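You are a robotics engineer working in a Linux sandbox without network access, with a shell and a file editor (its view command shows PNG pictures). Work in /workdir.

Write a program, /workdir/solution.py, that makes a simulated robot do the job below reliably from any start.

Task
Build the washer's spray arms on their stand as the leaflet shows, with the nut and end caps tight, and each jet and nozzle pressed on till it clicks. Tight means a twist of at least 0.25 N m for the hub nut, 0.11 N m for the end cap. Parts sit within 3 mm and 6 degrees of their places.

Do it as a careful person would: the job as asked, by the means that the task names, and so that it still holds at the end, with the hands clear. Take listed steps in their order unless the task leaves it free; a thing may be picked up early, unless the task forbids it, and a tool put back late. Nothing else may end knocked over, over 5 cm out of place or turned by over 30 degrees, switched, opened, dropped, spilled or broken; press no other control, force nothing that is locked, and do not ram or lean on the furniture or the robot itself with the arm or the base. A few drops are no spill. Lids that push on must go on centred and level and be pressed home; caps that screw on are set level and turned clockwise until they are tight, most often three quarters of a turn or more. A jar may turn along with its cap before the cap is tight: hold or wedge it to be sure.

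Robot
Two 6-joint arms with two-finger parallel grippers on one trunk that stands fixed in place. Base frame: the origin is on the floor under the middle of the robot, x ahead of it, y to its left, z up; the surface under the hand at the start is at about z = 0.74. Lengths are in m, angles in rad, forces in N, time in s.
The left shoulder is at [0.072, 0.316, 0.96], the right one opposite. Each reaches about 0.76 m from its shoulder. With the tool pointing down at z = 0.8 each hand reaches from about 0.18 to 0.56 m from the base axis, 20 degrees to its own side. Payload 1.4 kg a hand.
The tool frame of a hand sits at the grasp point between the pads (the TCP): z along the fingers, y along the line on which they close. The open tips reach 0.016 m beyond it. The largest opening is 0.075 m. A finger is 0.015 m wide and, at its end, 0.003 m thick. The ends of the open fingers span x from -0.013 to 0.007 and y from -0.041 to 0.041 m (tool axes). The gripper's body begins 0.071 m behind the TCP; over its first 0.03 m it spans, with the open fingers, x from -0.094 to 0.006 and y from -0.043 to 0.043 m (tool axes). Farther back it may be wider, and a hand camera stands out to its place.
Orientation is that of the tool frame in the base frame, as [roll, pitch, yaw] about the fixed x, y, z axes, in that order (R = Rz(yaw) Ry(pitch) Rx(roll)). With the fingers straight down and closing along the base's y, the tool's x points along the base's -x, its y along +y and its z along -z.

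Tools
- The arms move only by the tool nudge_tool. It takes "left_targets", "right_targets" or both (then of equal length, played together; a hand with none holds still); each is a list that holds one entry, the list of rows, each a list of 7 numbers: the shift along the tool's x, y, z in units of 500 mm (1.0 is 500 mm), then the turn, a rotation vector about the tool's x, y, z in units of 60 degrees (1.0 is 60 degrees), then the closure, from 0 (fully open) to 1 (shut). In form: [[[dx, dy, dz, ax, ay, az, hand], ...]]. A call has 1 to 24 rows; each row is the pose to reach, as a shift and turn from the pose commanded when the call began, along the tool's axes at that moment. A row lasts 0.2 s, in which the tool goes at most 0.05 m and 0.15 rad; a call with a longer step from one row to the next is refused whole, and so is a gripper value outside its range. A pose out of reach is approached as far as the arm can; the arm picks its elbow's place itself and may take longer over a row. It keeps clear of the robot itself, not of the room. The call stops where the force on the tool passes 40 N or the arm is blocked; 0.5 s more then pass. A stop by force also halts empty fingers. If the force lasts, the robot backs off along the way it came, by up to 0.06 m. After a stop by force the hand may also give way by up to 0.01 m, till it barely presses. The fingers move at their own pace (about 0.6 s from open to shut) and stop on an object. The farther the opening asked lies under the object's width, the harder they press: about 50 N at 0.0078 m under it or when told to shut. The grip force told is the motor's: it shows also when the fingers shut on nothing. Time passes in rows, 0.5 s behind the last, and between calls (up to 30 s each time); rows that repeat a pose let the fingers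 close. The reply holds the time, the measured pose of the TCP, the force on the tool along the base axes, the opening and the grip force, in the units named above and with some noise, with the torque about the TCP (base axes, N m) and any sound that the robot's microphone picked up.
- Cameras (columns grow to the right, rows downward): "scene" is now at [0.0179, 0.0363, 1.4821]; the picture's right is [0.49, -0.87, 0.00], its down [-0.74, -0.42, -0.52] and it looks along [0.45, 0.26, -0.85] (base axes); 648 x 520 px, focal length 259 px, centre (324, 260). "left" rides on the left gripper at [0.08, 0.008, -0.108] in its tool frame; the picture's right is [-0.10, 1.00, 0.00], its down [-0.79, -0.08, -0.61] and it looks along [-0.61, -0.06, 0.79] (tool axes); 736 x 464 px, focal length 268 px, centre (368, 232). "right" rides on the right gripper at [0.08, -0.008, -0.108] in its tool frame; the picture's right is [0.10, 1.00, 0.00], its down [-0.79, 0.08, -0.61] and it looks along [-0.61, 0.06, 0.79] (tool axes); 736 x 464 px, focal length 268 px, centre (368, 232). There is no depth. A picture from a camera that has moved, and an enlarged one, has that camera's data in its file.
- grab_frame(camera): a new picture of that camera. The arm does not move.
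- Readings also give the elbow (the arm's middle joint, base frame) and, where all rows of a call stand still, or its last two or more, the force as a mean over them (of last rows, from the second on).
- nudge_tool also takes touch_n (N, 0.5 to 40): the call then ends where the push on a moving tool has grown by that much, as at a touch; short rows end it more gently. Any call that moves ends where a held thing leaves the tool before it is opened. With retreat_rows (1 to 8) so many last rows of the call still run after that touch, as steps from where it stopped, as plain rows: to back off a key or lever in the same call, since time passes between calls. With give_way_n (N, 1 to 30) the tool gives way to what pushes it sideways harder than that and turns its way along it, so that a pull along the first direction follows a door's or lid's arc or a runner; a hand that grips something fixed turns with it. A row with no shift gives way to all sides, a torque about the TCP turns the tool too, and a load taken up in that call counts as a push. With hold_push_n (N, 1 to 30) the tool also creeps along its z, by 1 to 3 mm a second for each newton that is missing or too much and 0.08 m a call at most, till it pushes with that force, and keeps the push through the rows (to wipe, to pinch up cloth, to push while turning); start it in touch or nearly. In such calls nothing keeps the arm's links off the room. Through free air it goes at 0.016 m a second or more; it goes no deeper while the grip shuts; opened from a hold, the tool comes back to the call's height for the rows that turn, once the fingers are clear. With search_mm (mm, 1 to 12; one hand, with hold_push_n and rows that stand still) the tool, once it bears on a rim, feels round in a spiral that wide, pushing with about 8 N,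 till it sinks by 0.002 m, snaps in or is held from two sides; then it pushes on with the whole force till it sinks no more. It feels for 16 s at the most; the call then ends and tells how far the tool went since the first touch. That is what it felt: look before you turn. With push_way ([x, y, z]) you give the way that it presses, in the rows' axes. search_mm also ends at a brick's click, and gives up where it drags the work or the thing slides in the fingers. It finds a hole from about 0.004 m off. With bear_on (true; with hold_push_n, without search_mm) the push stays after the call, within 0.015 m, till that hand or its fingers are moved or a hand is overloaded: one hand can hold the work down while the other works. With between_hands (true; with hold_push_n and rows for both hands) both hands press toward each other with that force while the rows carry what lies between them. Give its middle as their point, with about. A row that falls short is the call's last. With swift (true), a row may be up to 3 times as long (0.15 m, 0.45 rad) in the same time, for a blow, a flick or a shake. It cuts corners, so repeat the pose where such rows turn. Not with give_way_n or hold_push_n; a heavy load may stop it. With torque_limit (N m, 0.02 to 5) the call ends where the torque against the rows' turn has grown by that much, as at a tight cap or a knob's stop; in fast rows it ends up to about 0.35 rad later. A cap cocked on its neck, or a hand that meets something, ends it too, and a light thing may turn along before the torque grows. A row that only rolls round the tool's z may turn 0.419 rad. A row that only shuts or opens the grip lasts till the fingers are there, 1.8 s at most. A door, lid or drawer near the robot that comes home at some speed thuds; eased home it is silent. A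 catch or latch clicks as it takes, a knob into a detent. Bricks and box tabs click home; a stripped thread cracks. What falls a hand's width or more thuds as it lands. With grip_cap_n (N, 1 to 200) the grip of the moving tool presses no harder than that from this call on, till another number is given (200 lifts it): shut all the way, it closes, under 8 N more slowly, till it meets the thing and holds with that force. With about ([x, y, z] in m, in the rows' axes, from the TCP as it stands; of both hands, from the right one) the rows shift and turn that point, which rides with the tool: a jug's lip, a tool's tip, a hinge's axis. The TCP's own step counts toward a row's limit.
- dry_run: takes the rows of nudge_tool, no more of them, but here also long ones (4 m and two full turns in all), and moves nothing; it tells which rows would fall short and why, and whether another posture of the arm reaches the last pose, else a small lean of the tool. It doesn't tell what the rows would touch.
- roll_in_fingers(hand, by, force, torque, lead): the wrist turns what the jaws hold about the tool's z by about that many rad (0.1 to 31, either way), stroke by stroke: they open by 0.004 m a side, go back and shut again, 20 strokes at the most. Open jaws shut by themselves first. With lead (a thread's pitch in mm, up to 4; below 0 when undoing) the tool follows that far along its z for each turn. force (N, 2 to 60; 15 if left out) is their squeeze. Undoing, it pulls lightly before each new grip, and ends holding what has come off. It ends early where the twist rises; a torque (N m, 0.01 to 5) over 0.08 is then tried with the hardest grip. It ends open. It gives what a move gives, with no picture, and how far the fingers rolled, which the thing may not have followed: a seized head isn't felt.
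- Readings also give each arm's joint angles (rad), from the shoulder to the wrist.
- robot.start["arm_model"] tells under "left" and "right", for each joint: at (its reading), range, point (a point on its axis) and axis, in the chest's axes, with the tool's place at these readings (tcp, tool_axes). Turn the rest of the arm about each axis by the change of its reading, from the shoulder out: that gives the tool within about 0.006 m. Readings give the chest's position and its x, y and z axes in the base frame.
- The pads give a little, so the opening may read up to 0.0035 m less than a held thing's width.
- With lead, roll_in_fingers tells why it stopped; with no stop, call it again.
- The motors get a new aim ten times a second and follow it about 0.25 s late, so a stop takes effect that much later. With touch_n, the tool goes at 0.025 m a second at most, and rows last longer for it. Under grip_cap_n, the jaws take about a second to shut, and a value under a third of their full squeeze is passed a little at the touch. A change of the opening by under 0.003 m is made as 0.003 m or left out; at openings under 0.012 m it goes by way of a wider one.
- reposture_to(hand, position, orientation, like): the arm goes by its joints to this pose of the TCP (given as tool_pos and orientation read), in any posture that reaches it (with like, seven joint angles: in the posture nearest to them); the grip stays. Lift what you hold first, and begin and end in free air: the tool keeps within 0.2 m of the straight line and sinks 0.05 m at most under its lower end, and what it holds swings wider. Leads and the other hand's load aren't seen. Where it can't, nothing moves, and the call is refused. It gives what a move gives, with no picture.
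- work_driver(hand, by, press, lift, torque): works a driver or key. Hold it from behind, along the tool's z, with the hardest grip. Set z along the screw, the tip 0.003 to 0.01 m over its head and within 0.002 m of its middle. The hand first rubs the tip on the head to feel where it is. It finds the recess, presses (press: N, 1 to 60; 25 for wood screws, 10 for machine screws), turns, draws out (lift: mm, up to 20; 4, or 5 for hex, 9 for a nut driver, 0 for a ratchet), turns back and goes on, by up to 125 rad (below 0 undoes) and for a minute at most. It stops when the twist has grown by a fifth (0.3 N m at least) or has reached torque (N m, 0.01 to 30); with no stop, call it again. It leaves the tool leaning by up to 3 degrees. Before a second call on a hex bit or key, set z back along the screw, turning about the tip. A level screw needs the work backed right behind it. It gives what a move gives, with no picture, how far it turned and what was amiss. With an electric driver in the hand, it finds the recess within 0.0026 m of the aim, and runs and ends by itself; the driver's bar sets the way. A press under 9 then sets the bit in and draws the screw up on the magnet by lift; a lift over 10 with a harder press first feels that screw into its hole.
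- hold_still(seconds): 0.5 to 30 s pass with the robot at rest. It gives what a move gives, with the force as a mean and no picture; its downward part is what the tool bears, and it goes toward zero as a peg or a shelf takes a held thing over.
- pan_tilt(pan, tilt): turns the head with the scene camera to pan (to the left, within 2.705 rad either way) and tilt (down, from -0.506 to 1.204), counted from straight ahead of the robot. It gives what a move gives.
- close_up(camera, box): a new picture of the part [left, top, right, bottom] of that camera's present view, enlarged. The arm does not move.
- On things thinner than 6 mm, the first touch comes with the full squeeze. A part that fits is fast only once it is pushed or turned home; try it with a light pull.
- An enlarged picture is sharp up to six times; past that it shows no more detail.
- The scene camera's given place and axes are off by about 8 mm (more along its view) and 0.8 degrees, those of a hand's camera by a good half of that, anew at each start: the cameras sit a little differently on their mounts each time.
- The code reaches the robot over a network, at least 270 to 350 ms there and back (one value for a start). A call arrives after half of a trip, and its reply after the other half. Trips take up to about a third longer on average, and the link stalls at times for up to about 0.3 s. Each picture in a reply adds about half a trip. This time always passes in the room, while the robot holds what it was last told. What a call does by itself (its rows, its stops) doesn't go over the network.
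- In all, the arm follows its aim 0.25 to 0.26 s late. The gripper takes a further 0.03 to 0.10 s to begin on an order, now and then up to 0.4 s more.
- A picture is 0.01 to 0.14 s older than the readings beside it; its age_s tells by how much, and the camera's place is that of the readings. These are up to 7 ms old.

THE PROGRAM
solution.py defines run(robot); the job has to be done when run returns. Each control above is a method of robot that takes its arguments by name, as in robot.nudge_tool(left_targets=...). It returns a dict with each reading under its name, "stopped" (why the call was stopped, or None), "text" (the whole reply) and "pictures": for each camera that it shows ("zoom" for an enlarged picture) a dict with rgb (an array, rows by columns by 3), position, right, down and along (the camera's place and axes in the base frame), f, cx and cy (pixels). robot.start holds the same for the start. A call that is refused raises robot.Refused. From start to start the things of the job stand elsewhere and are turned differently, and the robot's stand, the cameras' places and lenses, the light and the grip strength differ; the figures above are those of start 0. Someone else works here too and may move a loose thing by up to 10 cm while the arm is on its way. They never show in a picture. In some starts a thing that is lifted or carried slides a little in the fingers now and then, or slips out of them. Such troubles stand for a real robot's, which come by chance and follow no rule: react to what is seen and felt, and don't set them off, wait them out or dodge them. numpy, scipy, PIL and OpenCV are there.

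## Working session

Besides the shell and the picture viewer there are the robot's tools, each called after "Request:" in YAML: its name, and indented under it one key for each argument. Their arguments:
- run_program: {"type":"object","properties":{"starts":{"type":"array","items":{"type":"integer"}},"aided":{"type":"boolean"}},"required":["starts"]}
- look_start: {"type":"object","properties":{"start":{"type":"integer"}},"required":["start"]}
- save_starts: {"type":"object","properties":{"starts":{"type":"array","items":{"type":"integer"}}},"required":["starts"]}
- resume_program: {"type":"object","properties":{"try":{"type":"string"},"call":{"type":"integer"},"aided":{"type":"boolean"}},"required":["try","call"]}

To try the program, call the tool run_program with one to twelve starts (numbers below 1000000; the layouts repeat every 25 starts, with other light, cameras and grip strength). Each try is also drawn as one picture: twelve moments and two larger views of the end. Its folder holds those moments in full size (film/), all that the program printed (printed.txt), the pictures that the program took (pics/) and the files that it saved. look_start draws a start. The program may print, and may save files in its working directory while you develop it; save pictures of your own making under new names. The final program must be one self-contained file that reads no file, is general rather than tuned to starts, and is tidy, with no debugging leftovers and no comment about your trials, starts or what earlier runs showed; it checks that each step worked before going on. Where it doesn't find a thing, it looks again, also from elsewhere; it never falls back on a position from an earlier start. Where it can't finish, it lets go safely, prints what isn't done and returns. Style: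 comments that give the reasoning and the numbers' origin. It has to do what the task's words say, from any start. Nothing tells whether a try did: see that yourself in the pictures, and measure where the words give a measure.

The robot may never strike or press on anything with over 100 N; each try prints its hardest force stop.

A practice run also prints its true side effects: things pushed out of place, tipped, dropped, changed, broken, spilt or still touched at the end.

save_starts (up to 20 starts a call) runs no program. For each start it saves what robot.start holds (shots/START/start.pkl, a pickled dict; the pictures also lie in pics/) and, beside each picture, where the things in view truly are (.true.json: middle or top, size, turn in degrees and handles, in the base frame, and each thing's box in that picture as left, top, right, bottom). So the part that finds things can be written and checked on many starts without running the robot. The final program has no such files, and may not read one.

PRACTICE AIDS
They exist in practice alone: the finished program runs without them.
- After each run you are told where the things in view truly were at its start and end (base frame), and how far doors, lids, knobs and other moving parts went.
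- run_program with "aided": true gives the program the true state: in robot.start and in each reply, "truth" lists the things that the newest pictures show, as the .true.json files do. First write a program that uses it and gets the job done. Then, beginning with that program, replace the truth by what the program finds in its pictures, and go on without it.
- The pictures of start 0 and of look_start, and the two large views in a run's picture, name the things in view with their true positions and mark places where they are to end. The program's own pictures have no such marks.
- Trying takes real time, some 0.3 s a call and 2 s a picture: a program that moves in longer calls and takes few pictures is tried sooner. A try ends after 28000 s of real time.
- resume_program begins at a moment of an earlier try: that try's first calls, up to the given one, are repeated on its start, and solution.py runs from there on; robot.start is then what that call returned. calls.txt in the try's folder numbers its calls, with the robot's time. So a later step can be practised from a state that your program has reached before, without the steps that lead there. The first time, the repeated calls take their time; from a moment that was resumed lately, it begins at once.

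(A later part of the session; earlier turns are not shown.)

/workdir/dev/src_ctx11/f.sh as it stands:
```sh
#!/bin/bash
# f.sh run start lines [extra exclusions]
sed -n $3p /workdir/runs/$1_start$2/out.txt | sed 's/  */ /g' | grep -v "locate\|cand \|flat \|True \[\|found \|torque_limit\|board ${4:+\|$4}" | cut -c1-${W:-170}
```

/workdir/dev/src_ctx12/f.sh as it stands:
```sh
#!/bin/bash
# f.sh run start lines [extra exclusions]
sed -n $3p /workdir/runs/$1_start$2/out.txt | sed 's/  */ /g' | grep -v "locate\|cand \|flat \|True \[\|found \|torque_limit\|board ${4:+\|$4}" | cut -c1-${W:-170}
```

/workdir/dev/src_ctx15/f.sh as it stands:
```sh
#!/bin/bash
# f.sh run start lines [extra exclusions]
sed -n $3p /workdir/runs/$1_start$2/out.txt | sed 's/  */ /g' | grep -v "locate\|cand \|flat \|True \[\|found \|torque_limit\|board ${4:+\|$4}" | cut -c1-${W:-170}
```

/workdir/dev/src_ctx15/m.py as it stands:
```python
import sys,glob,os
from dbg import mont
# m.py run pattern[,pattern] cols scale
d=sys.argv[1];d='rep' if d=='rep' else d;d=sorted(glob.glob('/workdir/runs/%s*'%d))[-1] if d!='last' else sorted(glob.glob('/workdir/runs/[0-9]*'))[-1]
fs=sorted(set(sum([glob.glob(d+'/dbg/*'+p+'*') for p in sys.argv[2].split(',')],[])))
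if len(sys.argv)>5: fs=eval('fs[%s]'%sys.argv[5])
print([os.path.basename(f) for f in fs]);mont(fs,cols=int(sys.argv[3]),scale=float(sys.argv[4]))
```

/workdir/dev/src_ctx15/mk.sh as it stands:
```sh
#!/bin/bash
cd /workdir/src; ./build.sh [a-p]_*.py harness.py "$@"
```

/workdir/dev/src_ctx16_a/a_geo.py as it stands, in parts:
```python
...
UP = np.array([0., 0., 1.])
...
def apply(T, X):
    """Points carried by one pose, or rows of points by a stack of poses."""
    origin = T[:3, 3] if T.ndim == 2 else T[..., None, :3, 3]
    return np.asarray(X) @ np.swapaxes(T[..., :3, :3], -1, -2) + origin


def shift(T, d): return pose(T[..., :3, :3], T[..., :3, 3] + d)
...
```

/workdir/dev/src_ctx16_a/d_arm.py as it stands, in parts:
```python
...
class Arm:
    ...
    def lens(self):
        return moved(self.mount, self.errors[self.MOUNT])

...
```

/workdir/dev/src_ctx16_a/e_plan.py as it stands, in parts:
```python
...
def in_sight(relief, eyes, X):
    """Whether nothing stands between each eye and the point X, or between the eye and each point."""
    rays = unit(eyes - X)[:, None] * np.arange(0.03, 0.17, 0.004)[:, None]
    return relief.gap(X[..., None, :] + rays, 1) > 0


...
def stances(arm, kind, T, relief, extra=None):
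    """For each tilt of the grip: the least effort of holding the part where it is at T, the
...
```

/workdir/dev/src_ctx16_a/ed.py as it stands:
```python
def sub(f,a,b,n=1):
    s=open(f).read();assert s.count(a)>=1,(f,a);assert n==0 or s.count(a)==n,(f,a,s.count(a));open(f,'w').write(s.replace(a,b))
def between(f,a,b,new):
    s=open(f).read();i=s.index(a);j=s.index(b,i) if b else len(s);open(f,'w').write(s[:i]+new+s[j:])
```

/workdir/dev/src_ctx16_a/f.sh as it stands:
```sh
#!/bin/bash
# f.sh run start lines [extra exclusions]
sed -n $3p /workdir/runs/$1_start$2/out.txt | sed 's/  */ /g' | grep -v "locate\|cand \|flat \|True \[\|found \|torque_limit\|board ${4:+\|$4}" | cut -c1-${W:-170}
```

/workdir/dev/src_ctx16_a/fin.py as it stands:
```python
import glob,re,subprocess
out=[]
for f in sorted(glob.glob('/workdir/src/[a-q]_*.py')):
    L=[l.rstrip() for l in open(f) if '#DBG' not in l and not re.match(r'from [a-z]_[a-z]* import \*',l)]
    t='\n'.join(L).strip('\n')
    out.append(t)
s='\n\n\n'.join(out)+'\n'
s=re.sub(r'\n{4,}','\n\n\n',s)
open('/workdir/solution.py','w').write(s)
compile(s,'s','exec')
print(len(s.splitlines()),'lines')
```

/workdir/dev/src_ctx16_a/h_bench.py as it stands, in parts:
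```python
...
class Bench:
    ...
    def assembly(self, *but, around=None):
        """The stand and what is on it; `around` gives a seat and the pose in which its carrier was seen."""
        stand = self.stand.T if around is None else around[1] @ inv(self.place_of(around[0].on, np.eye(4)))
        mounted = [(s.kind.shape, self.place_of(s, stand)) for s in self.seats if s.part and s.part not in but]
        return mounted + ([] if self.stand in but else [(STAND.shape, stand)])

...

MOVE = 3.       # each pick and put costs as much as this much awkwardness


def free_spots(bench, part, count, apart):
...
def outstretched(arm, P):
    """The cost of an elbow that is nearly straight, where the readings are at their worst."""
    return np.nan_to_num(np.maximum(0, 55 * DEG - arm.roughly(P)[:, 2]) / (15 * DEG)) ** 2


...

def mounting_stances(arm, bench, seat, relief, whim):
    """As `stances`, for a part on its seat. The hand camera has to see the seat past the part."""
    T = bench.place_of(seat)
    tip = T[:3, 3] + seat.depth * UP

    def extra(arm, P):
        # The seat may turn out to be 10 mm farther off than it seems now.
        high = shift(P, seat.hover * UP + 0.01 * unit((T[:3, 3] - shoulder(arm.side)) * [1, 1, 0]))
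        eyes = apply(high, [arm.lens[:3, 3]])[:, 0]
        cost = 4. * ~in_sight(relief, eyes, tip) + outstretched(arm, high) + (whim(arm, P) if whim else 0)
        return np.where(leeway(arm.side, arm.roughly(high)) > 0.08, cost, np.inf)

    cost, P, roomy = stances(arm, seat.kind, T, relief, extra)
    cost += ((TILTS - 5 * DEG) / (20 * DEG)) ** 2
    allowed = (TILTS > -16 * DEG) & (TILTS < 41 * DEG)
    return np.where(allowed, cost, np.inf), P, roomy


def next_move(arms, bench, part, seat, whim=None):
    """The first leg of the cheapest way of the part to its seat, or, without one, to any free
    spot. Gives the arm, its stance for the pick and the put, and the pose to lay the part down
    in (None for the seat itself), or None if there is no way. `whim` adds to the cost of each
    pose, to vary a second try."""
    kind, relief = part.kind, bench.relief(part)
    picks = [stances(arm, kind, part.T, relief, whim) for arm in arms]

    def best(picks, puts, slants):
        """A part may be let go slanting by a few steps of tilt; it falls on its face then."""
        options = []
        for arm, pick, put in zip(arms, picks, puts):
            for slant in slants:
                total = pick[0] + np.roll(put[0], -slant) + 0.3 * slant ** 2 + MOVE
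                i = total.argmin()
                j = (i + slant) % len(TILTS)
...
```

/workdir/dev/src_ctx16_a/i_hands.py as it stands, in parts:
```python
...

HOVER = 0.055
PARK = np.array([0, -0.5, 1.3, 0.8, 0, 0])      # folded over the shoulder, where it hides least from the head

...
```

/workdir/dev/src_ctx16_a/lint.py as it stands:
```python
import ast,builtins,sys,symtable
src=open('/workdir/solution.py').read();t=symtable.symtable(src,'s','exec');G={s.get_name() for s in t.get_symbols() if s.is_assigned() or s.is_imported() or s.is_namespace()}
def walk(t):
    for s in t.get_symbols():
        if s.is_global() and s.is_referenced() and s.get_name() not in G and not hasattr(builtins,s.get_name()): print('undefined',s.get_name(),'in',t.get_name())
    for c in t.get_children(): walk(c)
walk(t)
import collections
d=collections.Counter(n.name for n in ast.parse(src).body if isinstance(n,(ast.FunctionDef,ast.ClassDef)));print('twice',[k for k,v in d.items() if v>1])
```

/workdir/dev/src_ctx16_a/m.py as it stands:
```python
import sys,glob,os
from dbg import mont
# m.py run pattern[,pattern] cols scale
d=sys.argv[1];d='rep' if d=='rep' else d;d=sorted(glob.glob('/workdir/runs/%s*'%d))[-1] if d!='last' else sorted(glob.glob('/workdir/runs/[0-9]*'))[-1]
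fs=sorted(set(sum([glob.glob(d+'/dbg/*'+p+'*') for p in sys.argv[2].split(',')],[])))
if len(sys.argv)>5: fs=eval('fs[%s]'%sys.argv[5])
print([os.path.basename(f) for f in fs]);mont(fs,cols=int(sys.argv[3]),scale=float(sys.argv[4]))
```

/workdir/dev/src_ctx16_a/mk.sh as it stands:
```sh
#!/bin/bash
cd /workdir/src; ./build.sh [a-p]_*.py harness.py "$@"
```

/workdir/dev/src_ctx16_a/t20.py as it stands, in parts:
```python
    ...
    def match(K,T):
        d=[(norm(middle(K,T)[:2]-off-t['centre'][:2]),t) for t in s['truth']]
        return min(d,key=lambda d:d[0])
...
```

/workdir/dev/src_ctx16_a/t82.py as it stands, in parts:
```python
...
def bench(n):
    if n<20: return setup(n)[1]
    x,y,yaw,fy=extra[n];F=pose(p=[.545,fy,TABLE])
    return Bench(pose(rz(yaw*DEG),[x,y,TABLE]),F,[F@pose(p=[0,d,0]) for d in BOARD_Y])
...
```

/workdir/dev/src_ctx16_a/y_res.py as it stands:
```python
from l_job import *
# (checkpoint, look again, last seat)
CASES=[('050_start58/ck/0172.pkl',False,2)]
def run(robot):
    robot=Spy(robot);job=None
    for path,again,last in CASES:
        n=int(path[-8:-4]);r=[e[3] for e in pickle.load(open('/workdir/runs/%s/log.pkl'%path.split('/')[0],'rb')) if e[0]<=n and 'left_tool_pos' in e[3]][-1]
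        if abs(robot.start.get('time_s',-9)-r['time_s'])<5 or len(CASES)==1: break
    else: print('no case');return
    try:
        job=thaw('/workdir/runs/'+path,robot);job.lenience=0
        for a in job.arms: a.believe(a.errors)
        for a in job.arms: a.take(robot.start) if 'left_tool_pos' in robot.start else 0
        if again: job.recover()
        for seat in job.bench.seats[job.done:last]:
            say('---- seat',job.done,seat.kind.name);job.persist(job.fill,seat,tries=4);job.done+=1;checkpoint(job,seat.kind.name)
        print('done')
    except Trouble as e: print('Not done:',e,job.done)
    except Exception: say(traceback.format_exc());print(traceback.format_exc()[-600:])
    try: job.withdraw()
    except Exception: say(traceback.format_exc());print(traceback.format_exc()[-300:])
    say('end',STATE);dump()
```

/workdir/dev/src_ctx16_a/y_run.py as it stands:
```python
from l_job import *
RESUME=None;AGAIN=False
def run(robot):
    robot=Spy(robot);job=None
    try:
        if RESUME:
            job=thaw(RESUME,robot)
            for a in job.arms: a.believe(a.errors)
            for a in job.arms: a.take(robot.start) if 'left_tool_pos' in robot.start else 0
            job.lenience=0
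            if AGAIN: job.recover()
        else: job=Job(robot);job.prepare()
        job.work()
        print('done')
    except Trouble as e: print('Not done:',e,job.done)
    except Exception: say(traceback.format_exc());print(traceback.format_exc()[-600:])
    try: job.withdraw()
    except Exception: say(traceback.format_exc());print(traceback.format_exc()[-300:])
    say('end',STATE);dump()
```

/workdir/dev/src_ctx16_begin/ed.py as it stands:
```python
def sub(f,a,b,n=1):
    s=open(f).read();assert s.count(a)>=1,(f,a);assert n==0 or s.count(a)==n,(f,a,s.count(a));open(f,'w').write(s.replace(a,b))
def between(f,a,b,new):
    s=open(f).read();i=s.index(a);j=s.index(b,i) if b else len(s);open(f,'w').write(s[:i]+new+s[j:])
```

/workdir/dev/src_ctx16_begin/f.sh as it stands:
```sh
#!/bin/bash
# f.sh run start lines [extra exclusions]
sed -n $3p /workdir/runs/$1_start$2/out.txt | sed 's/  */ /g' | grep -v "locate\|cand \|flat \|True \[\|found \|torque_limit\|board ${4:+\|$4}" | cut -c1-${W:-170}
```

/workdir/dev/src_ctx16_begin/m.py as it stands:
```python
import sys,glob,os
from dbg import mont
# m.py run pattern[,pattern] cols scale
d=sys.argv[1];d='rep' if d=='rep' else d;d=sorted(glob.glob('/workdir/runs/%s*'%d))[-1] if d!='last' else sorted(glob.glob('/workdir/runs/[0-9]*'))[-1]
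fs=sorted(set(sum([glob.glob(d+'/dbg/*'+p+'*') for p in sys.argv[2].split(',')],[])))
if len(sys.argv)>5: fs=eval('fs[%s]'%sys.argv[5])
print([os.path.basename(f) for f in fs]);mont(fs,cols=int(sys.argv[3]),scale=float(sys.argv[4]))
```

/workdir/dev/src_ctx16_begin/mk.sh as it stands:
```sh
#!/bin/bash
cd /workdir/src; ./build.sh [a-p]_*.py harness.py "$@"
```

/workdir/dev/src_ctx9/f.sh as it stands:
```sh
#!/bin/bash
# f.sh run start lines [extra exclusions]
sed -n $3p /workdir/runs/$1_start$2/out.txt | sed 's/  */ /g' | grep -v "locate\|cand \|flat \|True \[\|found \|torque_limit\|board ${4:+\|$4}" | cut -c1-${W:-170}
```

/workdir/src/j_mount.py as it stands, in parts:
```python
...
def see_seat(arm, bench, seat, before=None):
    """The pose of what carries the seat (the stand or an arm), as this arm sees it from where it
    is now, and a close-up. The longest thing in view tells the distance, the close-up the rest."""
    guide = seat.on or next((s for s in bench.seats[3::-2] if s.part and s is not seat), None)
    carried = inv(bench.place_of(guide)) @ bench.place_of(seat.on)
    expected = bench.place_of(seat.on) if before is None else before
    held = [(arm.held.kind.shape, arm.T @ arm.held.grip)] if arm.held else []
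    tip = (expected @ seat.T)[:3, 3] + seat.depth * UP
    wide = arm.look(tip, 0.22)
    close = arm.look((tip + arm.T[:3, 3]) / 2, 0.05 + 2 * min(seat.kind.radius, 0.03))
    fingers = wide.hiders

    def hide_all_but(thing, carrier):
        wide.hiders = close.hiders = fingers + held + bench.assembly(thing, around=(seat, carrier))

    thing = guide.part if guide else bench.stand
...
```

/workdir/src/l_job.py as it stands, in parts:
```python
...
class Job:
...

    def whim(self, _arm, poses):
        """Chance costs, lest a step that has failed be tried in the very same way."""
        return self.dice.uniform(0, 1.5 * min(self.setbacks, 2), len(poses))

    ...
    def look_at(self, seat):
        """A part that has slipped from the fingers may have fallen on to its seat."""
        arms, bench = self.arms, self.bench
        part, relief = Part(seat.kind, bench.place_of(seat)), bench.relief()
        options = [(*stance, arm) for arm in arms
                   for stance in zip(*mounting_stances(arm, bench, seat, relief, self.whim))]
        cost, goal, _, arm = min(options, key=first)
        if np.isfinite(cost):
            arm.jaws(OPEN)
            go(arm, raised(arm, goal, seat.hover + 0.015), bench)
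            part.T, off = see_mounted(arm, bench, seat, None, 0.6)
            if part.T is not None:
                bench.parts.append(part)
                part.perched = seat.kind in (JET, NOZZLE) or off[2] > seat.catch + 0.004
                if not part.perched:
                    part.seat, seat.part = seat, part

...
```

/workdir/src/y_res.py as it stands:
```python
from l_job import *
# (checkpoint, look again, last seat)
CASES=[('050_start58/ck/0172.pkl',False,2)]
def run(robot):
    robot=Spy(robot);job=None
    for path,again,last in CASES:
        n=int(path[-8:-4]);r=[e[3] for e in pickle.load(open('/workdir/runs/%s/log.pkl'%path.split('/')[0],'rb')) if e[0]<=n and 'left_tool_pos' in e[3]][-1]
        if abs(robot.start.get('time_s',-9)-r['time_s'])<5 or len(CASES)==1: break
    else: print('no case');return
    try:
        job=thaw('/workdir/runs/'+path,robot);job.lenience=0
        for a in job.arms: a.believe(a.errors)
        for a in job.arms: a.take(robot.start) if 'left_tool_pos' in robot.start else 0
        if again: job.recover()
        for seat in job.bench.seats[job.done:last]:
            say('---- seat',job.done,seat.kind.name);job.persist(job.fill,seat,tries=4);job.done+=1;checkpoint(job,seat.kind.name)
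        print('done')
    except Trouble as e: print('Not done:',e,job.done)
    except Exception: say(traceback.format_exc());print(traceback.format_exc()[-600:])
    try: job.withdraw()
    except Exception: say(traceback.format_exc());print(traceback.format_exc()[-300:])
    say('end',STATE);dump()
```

```bash
cd /workdir/src; cat > /tmp/e.py <<'EOF'
from ed import *
sub('j_mount.py','''    held = [(arm.held.kind.shape, arm.T @ arm.held.grip)] if arm.held else []
''','''    held = [(arm.held.kind.shape, arm.T @ arm.held.grip)] if arm.held else []  #DBG
''')
sub('j_mount.py','''        wide.hiders = close.hiders = fingers + held + bench.assembly(thing, around=(seat, carrier))
''','''        part = seat.kind.shape, arm.T @ arm.held.grip if arm.held else carrier @ seat.T
        wide.hiders = close.hiders = fingers + [part] + bench.assembly(thing, around=(seat, carrier))
''')
EOF
PYTHONPATH=. python /tmp/e.py; W=170 ./f.sh 052 48 '618,740' 'arm places\|settle\|truth' | head -n 70; echo; W=170 ./f.sh 052 57 '645,830' 'arm places\|settle\|truth\|dip \|bear' | head -n 40
```

```text
 grip jet 0.64 0.73 change [ 0.1 0. 0.1 0. -0.1 -0. ] middle [-2.9 -0.5 9.7] width 0.0177
 guide [0.66, 0.67] [0.69, 0.89] [-0.9 -2. -0.1 -0. 0.4 -0.3]
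 dip 6.3 -> [1. 1.6 1.6] [-2.3, 2.2, 1.3]
 dip 18.8 -> [ 2. -2.2 7.1] [-8.2, 5.6, 4.3]
 dip 7.1 -> [ 2.1 -2.2 6.7] [-5.2, 3.8, 7.5]
 entered [ 2.1 -2.2 6.7] [-5.2, 3.8, 7.5] 0.0177
 bear 5 [368.8 62.8 814.7] [1.2, -1.9, 10.2] 0.0177
 bear 9 [368.9 63. 814.2] [0.4, -0.1, 13.3] 0.0177
 bear 13 [368.6 63.1 813.6] [1.6, -1.0, 17.8] 0.0177
 bear 17 [368.6 63.2 813.1] [1.5, -1.4, 20.6] 0.0177
 bear 21 [370.3 61.3 808.4] [1.4, -0.9, 22.6] 0.0177
 bear 26 [369.4 62. 804.4] [0.8, -0.4, 26.9] 0.018
 bear 31 [368.2 63.1 800.1] [2.6, -1.4, 32.9] 0.018
 NOT ON 0
 guide [0.71] [0.92] [-0.8 0.6 -1. -0.1 0. -0.1]
 grip jet 0.64 0.8 change [ 3.5 0.1 -2.5 -0.3 31.7 0.3] middle [-4. -0.4 8.8] width 0.018
 guide [0.79] [0.92] [ 0.2 0.5 -1.2 -0.2 0.2 0. ]
 dip 7.3 -> [ 4. -3.9 4.9] [-1.6, 0.6, 4.8]
 dip 18.0 -> [ 7.7 -5.9 11.4] [-3.7, 1.2, 5.8]
 dip 11.4 -> [10.3 -7.8 8. ] [-3.5, 3.1, 9.5]
 entered [10.3 -7.8 8. ] [-3.5, 3.1, 9.5] 0.0177
 NOT ON 1
 guide [0.59] [0.95] [-0.1 0.4 -1.4 -0. 0.2 0.1]
 grip jet 0.71 0.74 change [-0. -0. -0. -0. -0.1 0. ] middle [-4. -0.4 8.8] width 0.0177
 dip 6.9 -> [ 5.1 -3.5 3.5] [-1.1, 2.2, 4.1]
 guide [0.78] [0.94] [ 0.1 -0.5 0.3 -0.4 0.1 -0.1]
 dip 17.6 -> [ 8.4 -6.2 10.3] [-3.5, 2.4, 5.4]
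 dip 10.3 -> [11.1 -7.9 7.1] [-3.5, 3.4, 7.9]
 entered [11.1 -7.9 7.1] [-3.5, 3.4, 7.9] 0.0177
 NOT ON 2
SETBACK the jet does not go on [('fill', 2652), ('mount', 2111)]
=== checkpoint setback call 714 t 1494
 dip 9.4 -> [-3.5 3.4 0.2] [-1.8, 2.0, 4.8]
 put [-3.3 3.3 0.2 0.3 0.8 0. ]
 inspect jet 0.94 [ 0.2 0.2 -1. ] [-0.0106 0.005 0.9999] ground 0.7389
 plan jet 5.0 left tilts [5, 5] roomy 1 1 to None
 hover jet 0.96 [-1.3 -0.2 -0.4 0.4 0.1 0. ]
 dip 9.0 -> [ 2.4 -0.4 5.7] [0.0, 0.2, 2.8]
 dip 5.7 -> [0.3 0.6 0.8] [-1.9, 1.6, 2.7]
 shut 0.0177 52.0 [-0.2 1. 0.4 0.5 0.9 4.5]
 grip jet 0.87 0.82 change [-0.6 -0.4 -0.1 0.2 0.1 0.1] middle [ 0.3 -0.4 11.9] width 0.0177
 guide [0.76] [0.82] [ 0.4 -0.7 -0.3 0.1 0.3 -0. ]
 grip jet 0.61 0.78 change [ 0.1 -0.1 0.1 -0. -0.1 -0. ] middle [ 0.4 -0.5 12. ] width 0.0177
 guide [0.71] [0.78] [-0.4 1. 0.8 -0. 0.1 -0. ]
 dip 8.9 -> [ 2.2 -2.8 1.3] [-1.6, 1.2, 2.5]
 dip 14.8 -> [-0.5 0.2 4.4] [-0.4, 0.8, 3.2]
 dip 4.4 -> [-1.1 0.6 0.5] [-3.2, 2.6, 3.0]
 entered [-1.1 0.6 0.5] [-3.2, 2.6, 3.0] 0.0177
 bear 5 [365.7 66.4 808.7] [1.9, -1.2, 7.9] 0.0177
 bear 9 [365.8 65.9 808. ] [4.7, -5.0, 12.3] 0.0177
 [758 nudge_tool 1573s] {} ['heard: snap']
 bear 13 [366. 65.8 806.4] [0.3, 0.5, 16.3] 0.0177
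=== checkpoint jet call 761 t 1578
---- seat 10 jet
 inspect jet 0.9 [ 0.8 -2. -0.5] [-0.0103 -0.0041 0.9999] ground 0.7474
 plan jet 4.9 left tilts [20, 20] roomy 1 0 to None
 hover jet 0.93 [ 0.2 2.3 0.5 0.3 -0.6 -0.1]

=== checkpoint jet call 681 t 1476
---- seat 12 nozzle
 inspect nozzle 0.94 [ 0.6 -0. -1.5] [-0.0015 0.003 1. ] ground 0.7385
 plan nozzle 4.1 right tilts [20, 20] roomy 1 1 to None
 hover nozzle 0.0 [-26.1 -6.2 0. 0. 0. 0. ]
 other way round 0.05
SETBACK the nozzle has been moved [('fill', 2651), ('fetch', 2593), ('pick', 1723), ('approach', 1710)]
=== checkpoint setback call 688 t 1493
 inspect nozzle 0.9 [-0.2 0.1 -0.3] [-0.0009 -0.0004 1. ] ground 0.7477
 plan nozzle 4.3 right tilts [20, 20] roomy 1 1 to None
 hover nozzle 0.91 [-0.6 0.2 0.3 -0.5 -0.4 0. ]
 shut 0.014 57.2 [-1.3 0.4 -3.2 0.3 0.9 0. ]
 grip nozzle 0.76 0.9 change [-0.8 -0.2 1.3 -0.6 0.4 0.3] middle [-4.9 -0.2 12. ] width 0.014
 guide [0.68] [0.91] [-2.1 -5.2 -1.8 -0. -0.4 -2.3]
 grip nozzle 0.45 0.79 change [ 0. -0. -1.2 -0.1 -1.7 0. ] middle [-4.6 -0.3 10.7] width 0.0137
 guide [0.72] [0.85] [-0.4 1.5 0. -0. 0.1 0.3]
 entered [-0.3 -0.2 6.4] [-7.1, -0.7, 7.0] 0.0137
 [726 nudge_tool 1553s] {} ['heard: snap']
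=== checkpoint nozzle call 729 t 1558
---- seat 13 nozzle
 inspect nozzle 0.95 [-1.4 1.5 -1.2] [-0.0041 0.0005 1. ] ground 0.7388
 plan nozzle 4.1 right tilts [20, 20] roomy 1 1 to None
 hover nozzle 0.0 [-26.1 -6.4 0. 0. 0. 0. ]
 other way round 0.16
SETBACK the nozzle has been moved [('fill', 2651), ('fetch', 2593), ('pick', 1723), ('approach', 1710)]
=== checkpoint setback call 734 t 1567
 inspect nozzle 0.89 [-0.1 0.1 0.5] [-0.0103 0.0032 0.9999] ground 0.7484
 plan nozzle 4.5 right tilts [20, 20] roomy 1 1 to None
 hover nozzle 0.92 [-0. -0.3 1.1 0.4 -0.5 -0.1]
 shut 0.0137 56.7 [-0.4 -0. 0.4 -0.3 0.1 3.4]
 grip nozzle 0.75 0.87 change [-0.2 0. 1.1 -0.3 0.9 0.2] middle [-2.1 -0. 15. ] width 0.0137
 guide [0.6] [0.83] [-0.9 1.9 -2.3 -0.3 0.2 -0.1]
 grip nozzle 0.79 0.82 change [-0.1 -0. -0. -0. -0. -0. ] middle [-2.2 -0.1 14.9] width 0.0137
 guide [0.63] [0.84] [-0.5 1. 0.2 0.2 0. 0.1]
 entered [-0.4 0.1 6.1] [-6.9, -0.5, 9.0] 0.0137
 [770 nudge_tool 1626s] {} ['heard: snap']
=== checkpoint nozzle call 773 t 1631
---- seat 14 nozzle
 inspect nozzle 0.95 [-1.3 1.1 -0.4] [-0.0087 0.0057 0.9999] ground 0.7396
 plan nozzle 4.1 right tilts [20, 20] roomy 1 1 to None
```

```bash
cd /workdir/src; ls ../runs/052_start57/dbg | grep "hover_nozzle" | tr '\n' ' '; python m.py 052_start57 hover_nozzle_0.0,hover_nozzle_-0 3 0.6 0:3; W=170 ./f.sh 052 56 '640,790' 'arm places\|settle\|truth\|dip \|bear\|guide' | head -n 36; W=170 ./f.sh 052 52 '478,492' 'arm places\|settle\|guide'
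```

```text
0688_250_hover_nozzle_0.00.jpg 0703_255_hover_nozzle_0.91.jpg 0734_271_hover_nozzle_0.00.jpg 0749_276_hover_nozzle_0.92.jpg 0778_292_hover_nozzle_0.16.jpg 0793_297_hover_nozzle_0.00.jpg 0808_302_hover_nozzle_0.94.jpg 0838_318_hover_nozzle_0.92.jpg ['0688_250_hover_nozzle_0.00.jpg', '0734_271_hover_nozzle_0.00.jpg', '0793_297_hover_nozzle_0.00.jpg']
 [620 nudge_tool 1368s] {} ['heard: snap']
=== checkpoint jet call 623 t 1374
---- seat 10 jet
 inspect jet 0.72 [ 1. -0.9 -0.8] [ 0.6246 -0.7764 -0.0841] ground 0.7411
 snatch inf left tilt 10 askew 166 0.04 [-1. -0.2 -3.9]
 blocker None
SETBACK no hand can get at the jet [('fill', 2651), ('fetch', 2590), ('get_at', 2572), ('rake', 1890)]
=== checkpoint setback call 626 t 1381
 inspect jet 0.82 [-2.4 -2.1 1.2] [-0.686 -0.5008 -0.5278] ground 0.7396
 plan jet 14.7 left tilts [26, 30] roomy 0 1 to (array([ 0.3864, -0.0136, 0.7495]), array([-0.7071, -0.7071, 0. ]))
 hover jet 0.86 [ 0.8 0.1 0.9 0.6 -0.5 -0.4]
 shut 0.0164 56.8 [ 1.3 -2.6 2.4 -1.9 0.2 1.5]
 grip jet 0.83 0.79 change [-11.5 -0.6 7.5 -0.3 35.5 1.5] middle [-6.6 -0.3 15.2] width 0.0164
 grip jet 0.95 0.91 change [-2.3 -0.3 4.9 -0. 2. -0. ] middle [-9. -0.7 19.8] width 0.0164
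 put [-5.1 2.5 0.7 0.6 1.1 0.1]
 inspect jet 0.93 [-6.4 6.8 0.2] [-0.7895 -0.6138 0.0039] ground 0.7401
 plan jet 9.3 right tilts [50, 35] roomy 1 1 to (array([0.32, 0.04, 0.74]), array([0., 0., 1.]))
 hover jet 0.96 [-0.9 -1.1 0.4 -0.2 0.4 0. ]
 shut 0.0175 56.6 [-0.4 -0.5 -0.6 0.2 -0.6 -0.4]
 grip jet 0.91 0.97 change [-0.1 -0.2 -0.1 -0.1 0. -0.1] middle [-2.1 -0.3 13.7] width 0.0175
 grip jet 0.96 0.96 change [ 0.3 0.3 0.1 -0.2 0. 0.2] middle [-1.8 0.1 13.8] width 0.0175
 put [-1.9 -1. 2. -0.4 0.5 -0.1]
 inspect jet 0.94 [-2. -1.5 0.9] [-0.0074 0.0067 1. ] ground 0.7408
 plan jet 4.9 left tilts [5, 5] roomy 1 1 to None
 hover jet 0.95 [ 0.6 0.1 2.1 -0.3 0.2 0.1]
 shut 0.0175 57.2 [ 0.5 -0.1 0.3 0.9 1. -6. ]
 grip jet 0.88 0.91 change [ 0.1 -0.1 0.1 0.4 -0. 0.1] middle [-0.1 -0. 11.6] width 0.0175
 grip jet 0.84 0.76 change [-0.1 -0.1 -0.1 -0. 0. -0. ] middle [-0.2 -0.1 11.5] width 0.0175
 entered [-1.3 -0.9 1.1] [-3.6, -1.8, 3.5] 0.0175
 [707 nudge_tool 1548s] {} ['heard: snap']
=== checkpoint jet call 710 t 1553
---- seat 11 jet
 inspect jet 0.93 [0.7 0.8 1. ] [ 0.0042 -0.0075 1. ] ground 0.7489
 plan jet 4.0 left tilts [20, 20] roomy 1 1 to None
 hover jet 0.9 [-0.8 1.1 1.3 0.7 0.3 0.2]
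 shut 0.0 43.6 [ 0.1 0.4 -0.3 -0.5 -0.1 0.2]
 inspect thrust washer 0.95 [-0.1 2.9 1.8] [-0.0001 0.0218 0.9998] ground 0.7594
 plan thrust washer 4.1 right tilts [20, 20] roomy 1 1 to None
 hover thrust washer 0.88 [ 0.7 -2.4 0.3 -0.1 0.8 0. ]
 dip 7.2 -> [ 0.8 -0.6 2.3] [-3.8, -0.5, 2.1]
 dip 2.3 -> [ 0.6 -0.4 1.8] [-3.0, 0.3, 2.5]
 shut 0.0 27.2 [ 0.2 -0.4 2.2 0.9 0.6 -3.1]
SETBACK the fingers missed the thrust washer [('fill', 2651), ('fetch', 2593), ('pick', 1735)]
=== checkpoint setback call 289 t 606
 truth [('arm stand', [0.361, 0.118, 0.802], 0), ('bearing ring', [0.359, 0.118, 0.784], 0), ('wash arm', [0.36, 0.118, 0.804], 0), ('arm spacer', [0.36, 0.117, 0.818], 0
```

View /workdir/pics/a.png

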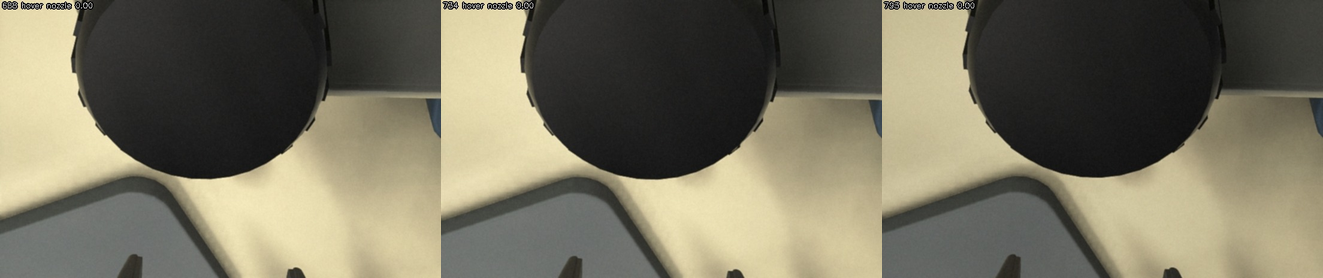

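```bash
cd /workdir/src; cat > /tmp/e.py <<'EOF'
from ed import *
sub('i_hands.py','HOVER = 0.055\n','')
sub('h_bench.py','''MOVE = 3.       # each pick and put costs as much as this much awkwardness
''','''MOVE = 3.       # each pick and put costs as much as this much awkwardness
HOVER = 0.055   # from so high over its grip the hand takes a last look at a part
''')
sub('h_bench.py','''def mounting_stances(arm''','''def blind(arm, P, relief, X):
    """The cost of poses from which something keeps the hand's camera from seeing X."""
    return 4. * ~in_sight(relief, apply(P, [arm.lens[:3, 3]])[:, 0], X)


def mounting_stances(arm''')
sub('h_bench.py','''        eyes = apply(high, [arm.lens[:3, 3]])[:, 0]
        cost = 4. * ~in_sight(relief, eyes, tip) + outstretched(arm, high) + (whim(arm, P) if whim else 0)
''','''        cost = blind(arm, high, relief, tip) + outstretched(arm, high) + whim(P)
''')
sub('h_bench.py','def next_move(arms, bench, part, seat, whim=None):','def next_move(arms, bench, part, seat, whim=lambda poses: 0):')
sub('h_bench.py','''    picks = [stances(arm, kind, part.T, relief, whim) for arm in arms]
''','''    extra = lambda arm, P: blind(arm, shift(P, HOVER * UP), relief, part.middle) + whim(P)
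    picks = [stances(arm, kind, part.T, relief, extra) for arm in arms]
''')
sub('l_job.py','def whim(self, _arm, poses):','def whim(self, poses):')
EOF
PYTHONPATH=. python /tmp/e.py; grep -n "whim" [a-q]_*.py | cut -c1-150; ls ../runs/052_start59/ck | tr '\n' ' '; sed -i "s|^CASES=.*|CASES=[('052_start59/ck/0400.pkl',False,7),('052_start59/ck/0504.pkl',True,7),('052_start57/ck/0681.pkl',False,13)]|" y_res.py; grep -n "checkpoint hub nut" ../runs/052_start59/out.txt
```

```text
h_bench.py:172:def mounting_stances(arm, bench, seat, relief, whim):
h_bench.py:180:        cost = blind(arm, high, relief, tip) + outstretched(arm, high) + whim(P)
h_bench.py:189:def next_move(arms, bench, part, seat, whim=lambda poses: 0):
h_bench.py:192:    in (None for the seat itself), or None if there is no way. `whim` adds to the cost of each
h_bench.py:195:    extra = lambda arm, P: blind(arm, shift(P, HOVER * UP), relief, part.middle) + whim(P)
h_bench.py:209:    mounts = seat and [mounting_stances(arm, bench, seat, relief, whim) for arm in arms]
l_job.py:63:    def whim(self, poses):
l_job.py:92:            way, known = next_move(arms, bench, part, seat, self.whim), False
l_job.py:134:                   for stance in zip(*mounting_stances(arm, bench, seat, relief, self.whim))]
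0070.pkl 0109.pkl 0141.pkl 0171.pkl 0206.pkl 0238.pkl 0268.pkl 0401.pkl 0482.pkl 0504.pkl 0517.pkl 0530.pkl 0543.pkl 0556.pkl 0569.pkl 0582.pkl 0595.pkl 0608.pkl 449:=== checkpoint hub nut call 401 t 874
```

```bash
cd /workdir/src; sed -i "s|ck/0400.pkl|ck/0401.pkl|" y_res.py; ./mk.sh y_res.py; grep -n "^CASES" y_res.py
```

```text
3:CASES=[('052_start59/ck/0401.pkl',False,7),('052_start59/ck/0504.pkl',True,7),('052_start57/ck/0681.pkl',False,13)]
```

Request:
resume_program:
  try: "052_start59"
  call: 401
  aided: true

```text
start 59: the program ran to its end; ended at 1088 s after 87 calls; force stops 0; side effects: none; picture: runs/053_start59/film.png
truly, at the start (base frame, m): arm stand middle [0.48, 0.163, 0.802], turned -68.0 degrees; bearing ring middle [0.634, 0.577, 0.752], turned 135.0 degrees; wash arm middle [0.545, 0.44, 0.772], turned 0.0 degrees; arm spacer middle [0.656, -0.173, 0.757], turned 60.0 degrees; rinse arm middle [0.545, -0.02, 0.768], turned 0.0 degrees; thrust washer middle [0.505, -0.15, 0.76], turned -90.0 degrees; hub nut middle [0.391, -0.127, 0.758], turned -91.0 degrees; end cap middle [0.234, 0.48, 0.75], turned -48.0 degrees; end cap middle [0.475, 0.57, 0.757], turned -90.0 degrees; wash jet middle [0.366, 0.371, 0.749], turned -13.0 degrees; wash jet middle [0.494, 0.51, 0.757], turned 60.0 degrees; wash jet middle [0.53, 0.505, 0.757], turned -90.0 degrees; wash jet middle [0.489, 0.642, 0.75], turned 178.0 degrees; rinse nozzle middle [0.427, -0.179, 0.757], turned 10.0 degrees; rinse nozzle middle [0.47, -0.08, 0.757], turned -90.0 degrees; rinse nozzle middle [0.549, -0.093, 0.757], turned 108.0 degrees
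truly, at the end (base frame, m): arm stand middle [0.369, 0.194, 0.802], turned -65.0 degrees; bearing ring middle [0.369, 0.195, 0.784], turned 150.0 degrees; wash arm middle [0.369, 0.194, 0.804], turned -65.0 degrees; arm spacer middle [0.369, 0.193, 0.818], turned 105.0 degrees; rinse arm middle [0.369, 0.193, 0.838], turned 23.0 degrees; thrust washer middle [0.37, 0.194, 0.843], turned -19.0 degrees; hub nut middle [0.369, 0.194, 0.855], turned -145.0 degrees; end cap middle [0.434, 0.056, 0.818], turned 62.0 degrees; end cap middle [0.475, 0.57, 0.757], turned -90.0 degrees; wash jet middle [0.366, 0.371, 0.749], turned -13.0 degrees; wash jet middle [0.494, 0.51, 0.757], turned 60.0 degrees; wash jet middle [0.53, 0.505, 0.757], turned -90.0 degrees; wash jet middle [0.489, 0.642, 0.75], turned 178.0 degrees; rinse nozzle middle [0.427, -0.179, 0.757], turned 10.0 degrees; rinse nozzle middle [0.47, -0.08, 0.757], turned -90.0 degrees; rinse nozzle middle [0.549, -0.093, 0.757], turned 107.0 degrees
done
```

Request:
resume_program:
  try: "052_start59"
  call: 504
  aided: true

```text
start 59: the program ran to its end; ended at 1463 s after 203 calls; force stops 1, the hardest at 40 N; side effects: none; picture: runs/054_start59/film.png
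truly, at the start (base frame, m): arm stand middle [0.48, 0.163, 0.802], turned -68.0 degrees; bearing ring middle [0.634, 0.577, 0.752], turned 135.0 degrees; wash arm middle [0.545, 0.44, 0.772], turned 0.0 degrees; arm spacer middle [0.656, -0.173, 0.757], turned 60.0 degrees; rinse arm middle [0.545, -0.02, 0.768], turned 0.0 degrees; thrust washer middle [0.505, -0.15, 0.76], turned -90.0 degrees; hub nut middle [0.391, -0.127, 0.758], turned -91.0 degrees; end cap middle [0.234, 0.48, 0.75], turned -48.0 degrees; end cap middle [0.475, 0.57, 0.757], turned -90.0 degrees; wash jet middle [0.366, 0.371, 0.749], turned -13.0 degrees; wash jet middle [0.494, 0.51, 0.757], turned 60.0 degrees; wash jet middle [0.53, 0.505, 0.757], turned -90.0 degrees; wash jet middle [0.489, 0.642, 0.75], turned 178.0 degrees; rinse nozzle middle [0.427, -0.179, 0.757], turned 10.0 degrees; rinse nozzle middle [0.47, -0.08, 0.757], turned -90.0 degrees; rinse nozzle middle [0.549, -0.093, 0.757], turned 108.0 degrees
truly, at the end (base frame, m): arm stand middle [0.378, 0.162, 0.802], turned -90.0 degrees; bearing ring middle [0.378, 0.163, 0.784], turned 127.0 degrees; wash arm middle [0.378, 0.162, 0.804], turned -87.0 degrees; arm spacer middle [0.378, 0.161, 0.818], turned 82.0 degrees; rinse arm middle [0.378, 0.162, 0.838], turned 0.0 degrees; thrust washer middle [0.379, 0.162, 0.843], turned -44.0 degrees; hub nut middle [0.378, 0.162, 0.855], turned -170.0 degrees; end cap middle [0.385, 0.01, 0.818], turned 51.0 degrees; end cap middle [0.324, -0.118, 0.75], turned -14.0 degrees; wash jet middle [0.366, 0.371, 0.749], turned -13.0 degrees; wash jet middle [0.494, 0.51, 0.757], turned 60.0 degrees; wash jet middle [0.53, 0.505, 0.757], turned -90.0 degrees; wash jet middle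 [0.489, 0.642, 0.75], turned 178.0 degrees; rinse nozzle middle [0.427, -0.179, 0.757], turned 10.0 degrees; rinse nozzle middle [0.47, -0.08, 0.757], turned -90.0 degrees; rinse nozzle middle [0.549, -0.093, 0.757], turned 107.0 degrees
Setback: the stand is not where it was
Setback: the end cap does not go on
done
```

```bash
cd /workdir/src; W=170 ./f.sh 053 59 '1,200' 'arm places\|settle\|truth\|dip ' | head -n 30; echo ======; W=190 ./f.sh 054 59 '1,500' 'arm places\|settle\|truth\|dip \|search' | head -n 70
```

```text
---- seat 6 end cap
 inspect end cap 0.89 [0.6 0.3 2. ] [-0.0075 -0.004 1. ] ground 0.7419
 plan end cap 4.0 left tilts [5, 5] roomy 1 1 to None
 hover end cap 0.77 [-1. 2. 2. -0.1 0. -0. ]
 shut 0.027 50.6 [-0.3 -0.6 -0.8 -1.5 2.2 -9.4]
 grip end cap 0.82 0.87 change [-1.9 0.2 1. 0.1 0.1 -0.4] middle [-1.3 0.2 11.4] width 0.0269
 guide [0.62] [0.91] [-1. 0.1 -0.8 -0.3 0.3 -0.7]
 grip end cap 0.78 0.82 change [ 0.1 -0. 0.1 0. -0. 0. ] middle [-1.2 0.2 11.4] width 0.0269
 guide [0.56] [0.88] [-0.6 -0.7 0.2 -0.1 0. -0.1]
 entered [-0.2 0.5 5.8] [-9.4, 5.3, 6.2] 0.0267
 tighten left 230
 guide [0.82] [0.95] [-1.1 0.6 -0.5 0. 0.4 0. ]
 mounted end cap 0.71 0 [ 0.4 0.2 7.1 -0.1 0.2 0.1] [0.36 0.4 0.41 0.4 0.4 0.38 0.49 0.68 0.72 0.73 0.73 0.65 0.44 0.3 0.23 0.19 0.17]
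 stroke 33 False [ 1. -1.1 -0.4] [0.9, 0.1, -0.3] [-0.03, -0.03, -0.01] 0.0267
 stroke 6 False [ 2. -1.8 -1.7] [-2.6, 1.8, 0.8] [0.0, -0.1, 0.07] 0.0267
 tight 3.06 turns
=== checkpoint end cap call 486 t 1082
end {'n': 488, 'pics': 22, 't': 1087.8}
======
---- seat 6 end cap
 inspect end cap 0.87 [-2.2 -2.2 0.7] [-0.0103 -0.0166 0.9998] ground 0.7485
 plan end cap 3.7 left tilts [10, 10] roomy 1 1 to None
 hover end cap 0.84 [-0.3 0.2 0.3 0.2 -0.1 -0. ]
 shut 0.0267 50.2 [-1.5 -0.8 -1.6 -0.2 0.5 -0.6]
 grip end cap 0.85 0.91 change [-1.6 0. 0.4 -0. -0. -0.4] middle [-3.9 0. 11. ] width 0.0267
 guide [0.4, 0.38, 0.37, 0.37, 0.36, 0.35, 0.33] [0.39, 0.37, 0.38, 0.37, 0.34, 0.34, 0.36] [-11.2 -0.4 1.3 -0.2 -0.1 -2.1]
SETBACK the stand is not where it was [('fill', 2673), ('mount', 2113), ('line_up', 2052), ('see_seat', 1993)]
=== checkpoint setback call 530 t 1087
 put [-3. 3. 2.3 0.8 0.6 0. ]
 guide [0.48, 0.46, 0.45, 0.44, 0.44, 0.44, 0.41] [0.75, 0.49, 0.76, 0.74, 0.76, 0.73, 0.5] [-13.5 -1.1 -0.2 -0.1 0.1 -2.3]
 mounted end cap 0.56 0 [-0.8 0.4 10.1 0.4 -0.3 0. ] [0.19 0.21 0.23 0.35 0.36 0.36 0.38 0.4 0.39 0.38 0.43 0.45 0.45 0.46 0.46 0.35 0.25]
 inspect end cap 0.89 [-0.3 -2.4 7.2] [-0.1026 -0.0719 0.9921] ground 0.7455
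 plan end cap 3.9 left tilts [3, 10] roomy 1 1 to None
 hover end cap 0.9 [ 5.4 2.8 -0.3 -1.1 1.9 0.1]
 shut 0.0263 51.1 [-0.2 0.3 -0.1 0.3 0.5 -4. ]
 grip end cap 0.87 0.89 change [-5.6 0.4 6.5 -0.6 -5.4 -0.1] middle [-4.8 0.3 18.4] width 0.0263
 guide [0.61, 0.53, 0.51, 0.45, 0.44, 0.42, 0.37] [0.54, 0.46, 0.58, 0.59, 0.38, 0.42, 0.48] [-2.8 -2. -0.7 -0.1 -0.2 -3.7]
 grip end cap 0.76 0.81 change [ 0.1 -0.2 0. -0.1 -0. 0. ] middle [-4.8 0.1 18.5] width 0.0263
 guide [0.54, 0.59, 0.54, 0.54, 0.54, 0.54, 0.47, 0.38] [0.51, 0.36, 0.36, 0.51, 0.5, 0.37, 0.5, 0.54] [ 0.6 0.4 -0.9 0.1 -0.4 0.1]
 entered [ 5.9 -2.7 22.4] [-0.8, 0.5, 24.3] 0.0263
 lifted [-1.3 2.2 -4. 0.4 0.5 -0.2] [0.5, 0.2, -3.9]
 NOT ON 0
 guide [0.49, 0.47, 0.46, 0.44, 0.4, 0.39, 0.38] [0.46, 0.39, 0.41, 0.34, 0.33, 0.44, 0.41] [ 2.6 1.1 -0.1 -0.1 -0.3 1.4]
 grip end cap 0.78 0.89 change [-0.3 0.1 -0.3 0.1 -0.8 -0. ] middle [-4.9 0.2 18.2] width 0.0263
 guide [0.6, 0.6, 0.54, 0.54, 0.47, 0.47, 0.44, 0.36] [0.63, 0.63, 0.64, 0.64, 0.64, 0.63, 0.64, 0.62] [ 2.4 -0.8 -1. -0.1 -0. 0.7]
 entered [ 6.1 -2.4 23.1] [-5.6, 4.3, 18.1] 0.0263
 lifted [-1.4 0.9 -5. 0.8 0.5 0.1] [0.2, -0.2, -3.8]
 NOT ON 1
 guide [0.48, 0.47, 0.44, 0.43, 0.4, 0.39, 0.38] [0.47, 0.46, 0.43, 0.39, 0.43, 0.34, 0.41] [ 3.3 1.1 -0.3 0.1 -0.7 1. ]
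 grip end cap 0.8 0.89 change [-0.2 0.1 -0.2 -0.2 -1. -0.1] middle [-4.9 0.3 18. ] width 0.0263
 guide [0.62, 0.62, 0.59, 0.49, 0.49, 0.46, 0.4, 0.34] [0.67, 0.67, 0.67, 0.66, 0.67, 0.63, 0.68, 0.54] [ 3.7 -0.6 -0. -0.2 0.2 1.2]
 entered [ 3.7 -2.4 22. ] [-6.0, 5.1, 20.0] 0.0263
 lifted [-1.8 0.9 -4.2 0.5 0.3 0. ] [-0.2, 0.5, -3.9]
 NOT ON 2
SETBACK the end cap does not go on [('fill', 2673), ('mount', 2128)]
=== checkpoint setback call 623 t 1253
 put [-0.5 2. 1.9 0.4 0.3 0.2]
 guide [0.59] [0.87] [0.1 0.1 0. 0.1 0.1 0.1]
 mounted end cap 0.71 0 [-0. 0.3 6.6 -0.3 -0.2 -0.1] [0.31 0.34 0.35 0.45 0.43 0.43 0.41 0.56 0.71 0.72 0.71 0.62 0.36 0.28 0.25 0.23 0.18]
 tighten left 230
 guide [0.7] [0.93] [ 0. 0.2 -0.2 0.1 0.3 0.2]
 mounted end cap 0.85 0 [ 0.5 0.5 7.8 -0.1 0.3 -0.3] [0.46 0.52 0.51 0.48 0.46 0.41 0.5 0.77 0.82 0.84 0.84 0.82 0.65 0.45 0.34 0.26 0.19]
 stroke 18 False [ 2.1 -1.5 -1.3] [-0.8, 0.6, 0.0] [-0.04, -0.04, 0.0] 0.0267
 stroke 4 False [ 1.8 -1.5 -1.5] [0.0, 0.6, 0.5] [-0.02, -0.02, 0.0] 0.0267
 tight 3.01 turns
=== checkpoint end cap call 705 t 1457
end {'n': 707, 'pics': 68, 't': 1463.3, 'setbacks': 2}
```

```bash
cd /workdir/runs; grep -H "^ *mounted" 0[345]*_start*/out.txt | python3 -c "
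import sys,re,collections
d=collections.defaultdict(list)
for l in sys.stdin:
    m=re.match(r'(\S+)/out.txt: *mounted ([a-z ]+) (-?[\d.]+) ',l)
    if m: d[m.group(2)].append((float(m.group(3)),m.group(1)))
for k,v in d.items():
    v.sort();print(k,len(v),' '.join('%.2f'%a for a,_ in v if a<0.7)[:420])
"
```

```text
bearing ring 72 0.37 0.42 0.42 0.43 0.44 0.44 0.53
wash arm 65 0.11 0.47 0.56 0.58 0.59 0.60 0.60 0.60 0.60 0.60 0.61 0.61 0.61 0.61 0.62 0.62 0.63 0.63 0.63 0.63 0.63 0.64 0.64 0.64 0.64 0.64 0.64 0.64 0.65 0.65 0.66 0.66 0.66 0.66 0.67 0.67 0.67 0.68 0.68 0.68 0.68 0.68 0.69 0.69
spacer 62 
rinse arm 79 0.19 0.19 0.21 0.22 0.22 0.23 0.23 0.23 0.24 0.26 0.26 0.27 0.27 0.27 0.27 0.27 0.28 0.46 0.48 0.57 0.57 0.57 0.59 0.59 0.59 0.60 0.60 0.60 0.61 0.61 0.61 0.61 0.61 0.62 0.62 0.63 0.63 0.63 0.64 0.64 0.64 0.64 0.64 0.65 0.66 0.66 0.66 0.66 0.66 0.67 0.67 0.67 0.67 0.67 0.67 0.67 0.68 0.69 0.69 0.69 0.69
thrust washer 59 0.64 0.64 0.65 0.65 0.67 0.67 0.68 0.69
hub nut 59 0.65 0.66
end cap 130 0.11 0.12 0.15 0.20 0.33 0.33 0.36 0.55 0.56 0.61 0.64 0.65 0.65 0.66 0.66 0.66 0.67 0.68 0.68 0.68 0.68 0.68 0.68 0.68 0.69 0.69 0.69 0.69 0.69
jet 8 0.04 0.05 0.05 0.05 0.06 0.07 0.07 0.09
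nozzle 1 0.10
```

```bash
cd /workdir/src; sed -i 's/see_mounted(arm, bench, seat, None, 0.6)/see_mounted(arm, bench, seat, None, 0.5 + seat.kind.lookalike \/ 2)/' l_job.py; grep -n "see_mounted" l_job.py; python fin.py; python lint.py; python unused.py; awk 'length>120' ../solution.py; cp ../solution.py ../dev/final_v2.py; ./mk.sh y_run.py; rm -rf /workdir/dev/src_ctx16_a; cp -r /workdir/src /workdir/dev/src_ctx16_a
```

```text
139:            part.T, off = see_mounted(arm, bench, seat, None, 0.5 + seat.kind.lookalike / 2)
2668 lines
twice []
unused hides {'eye'}
```

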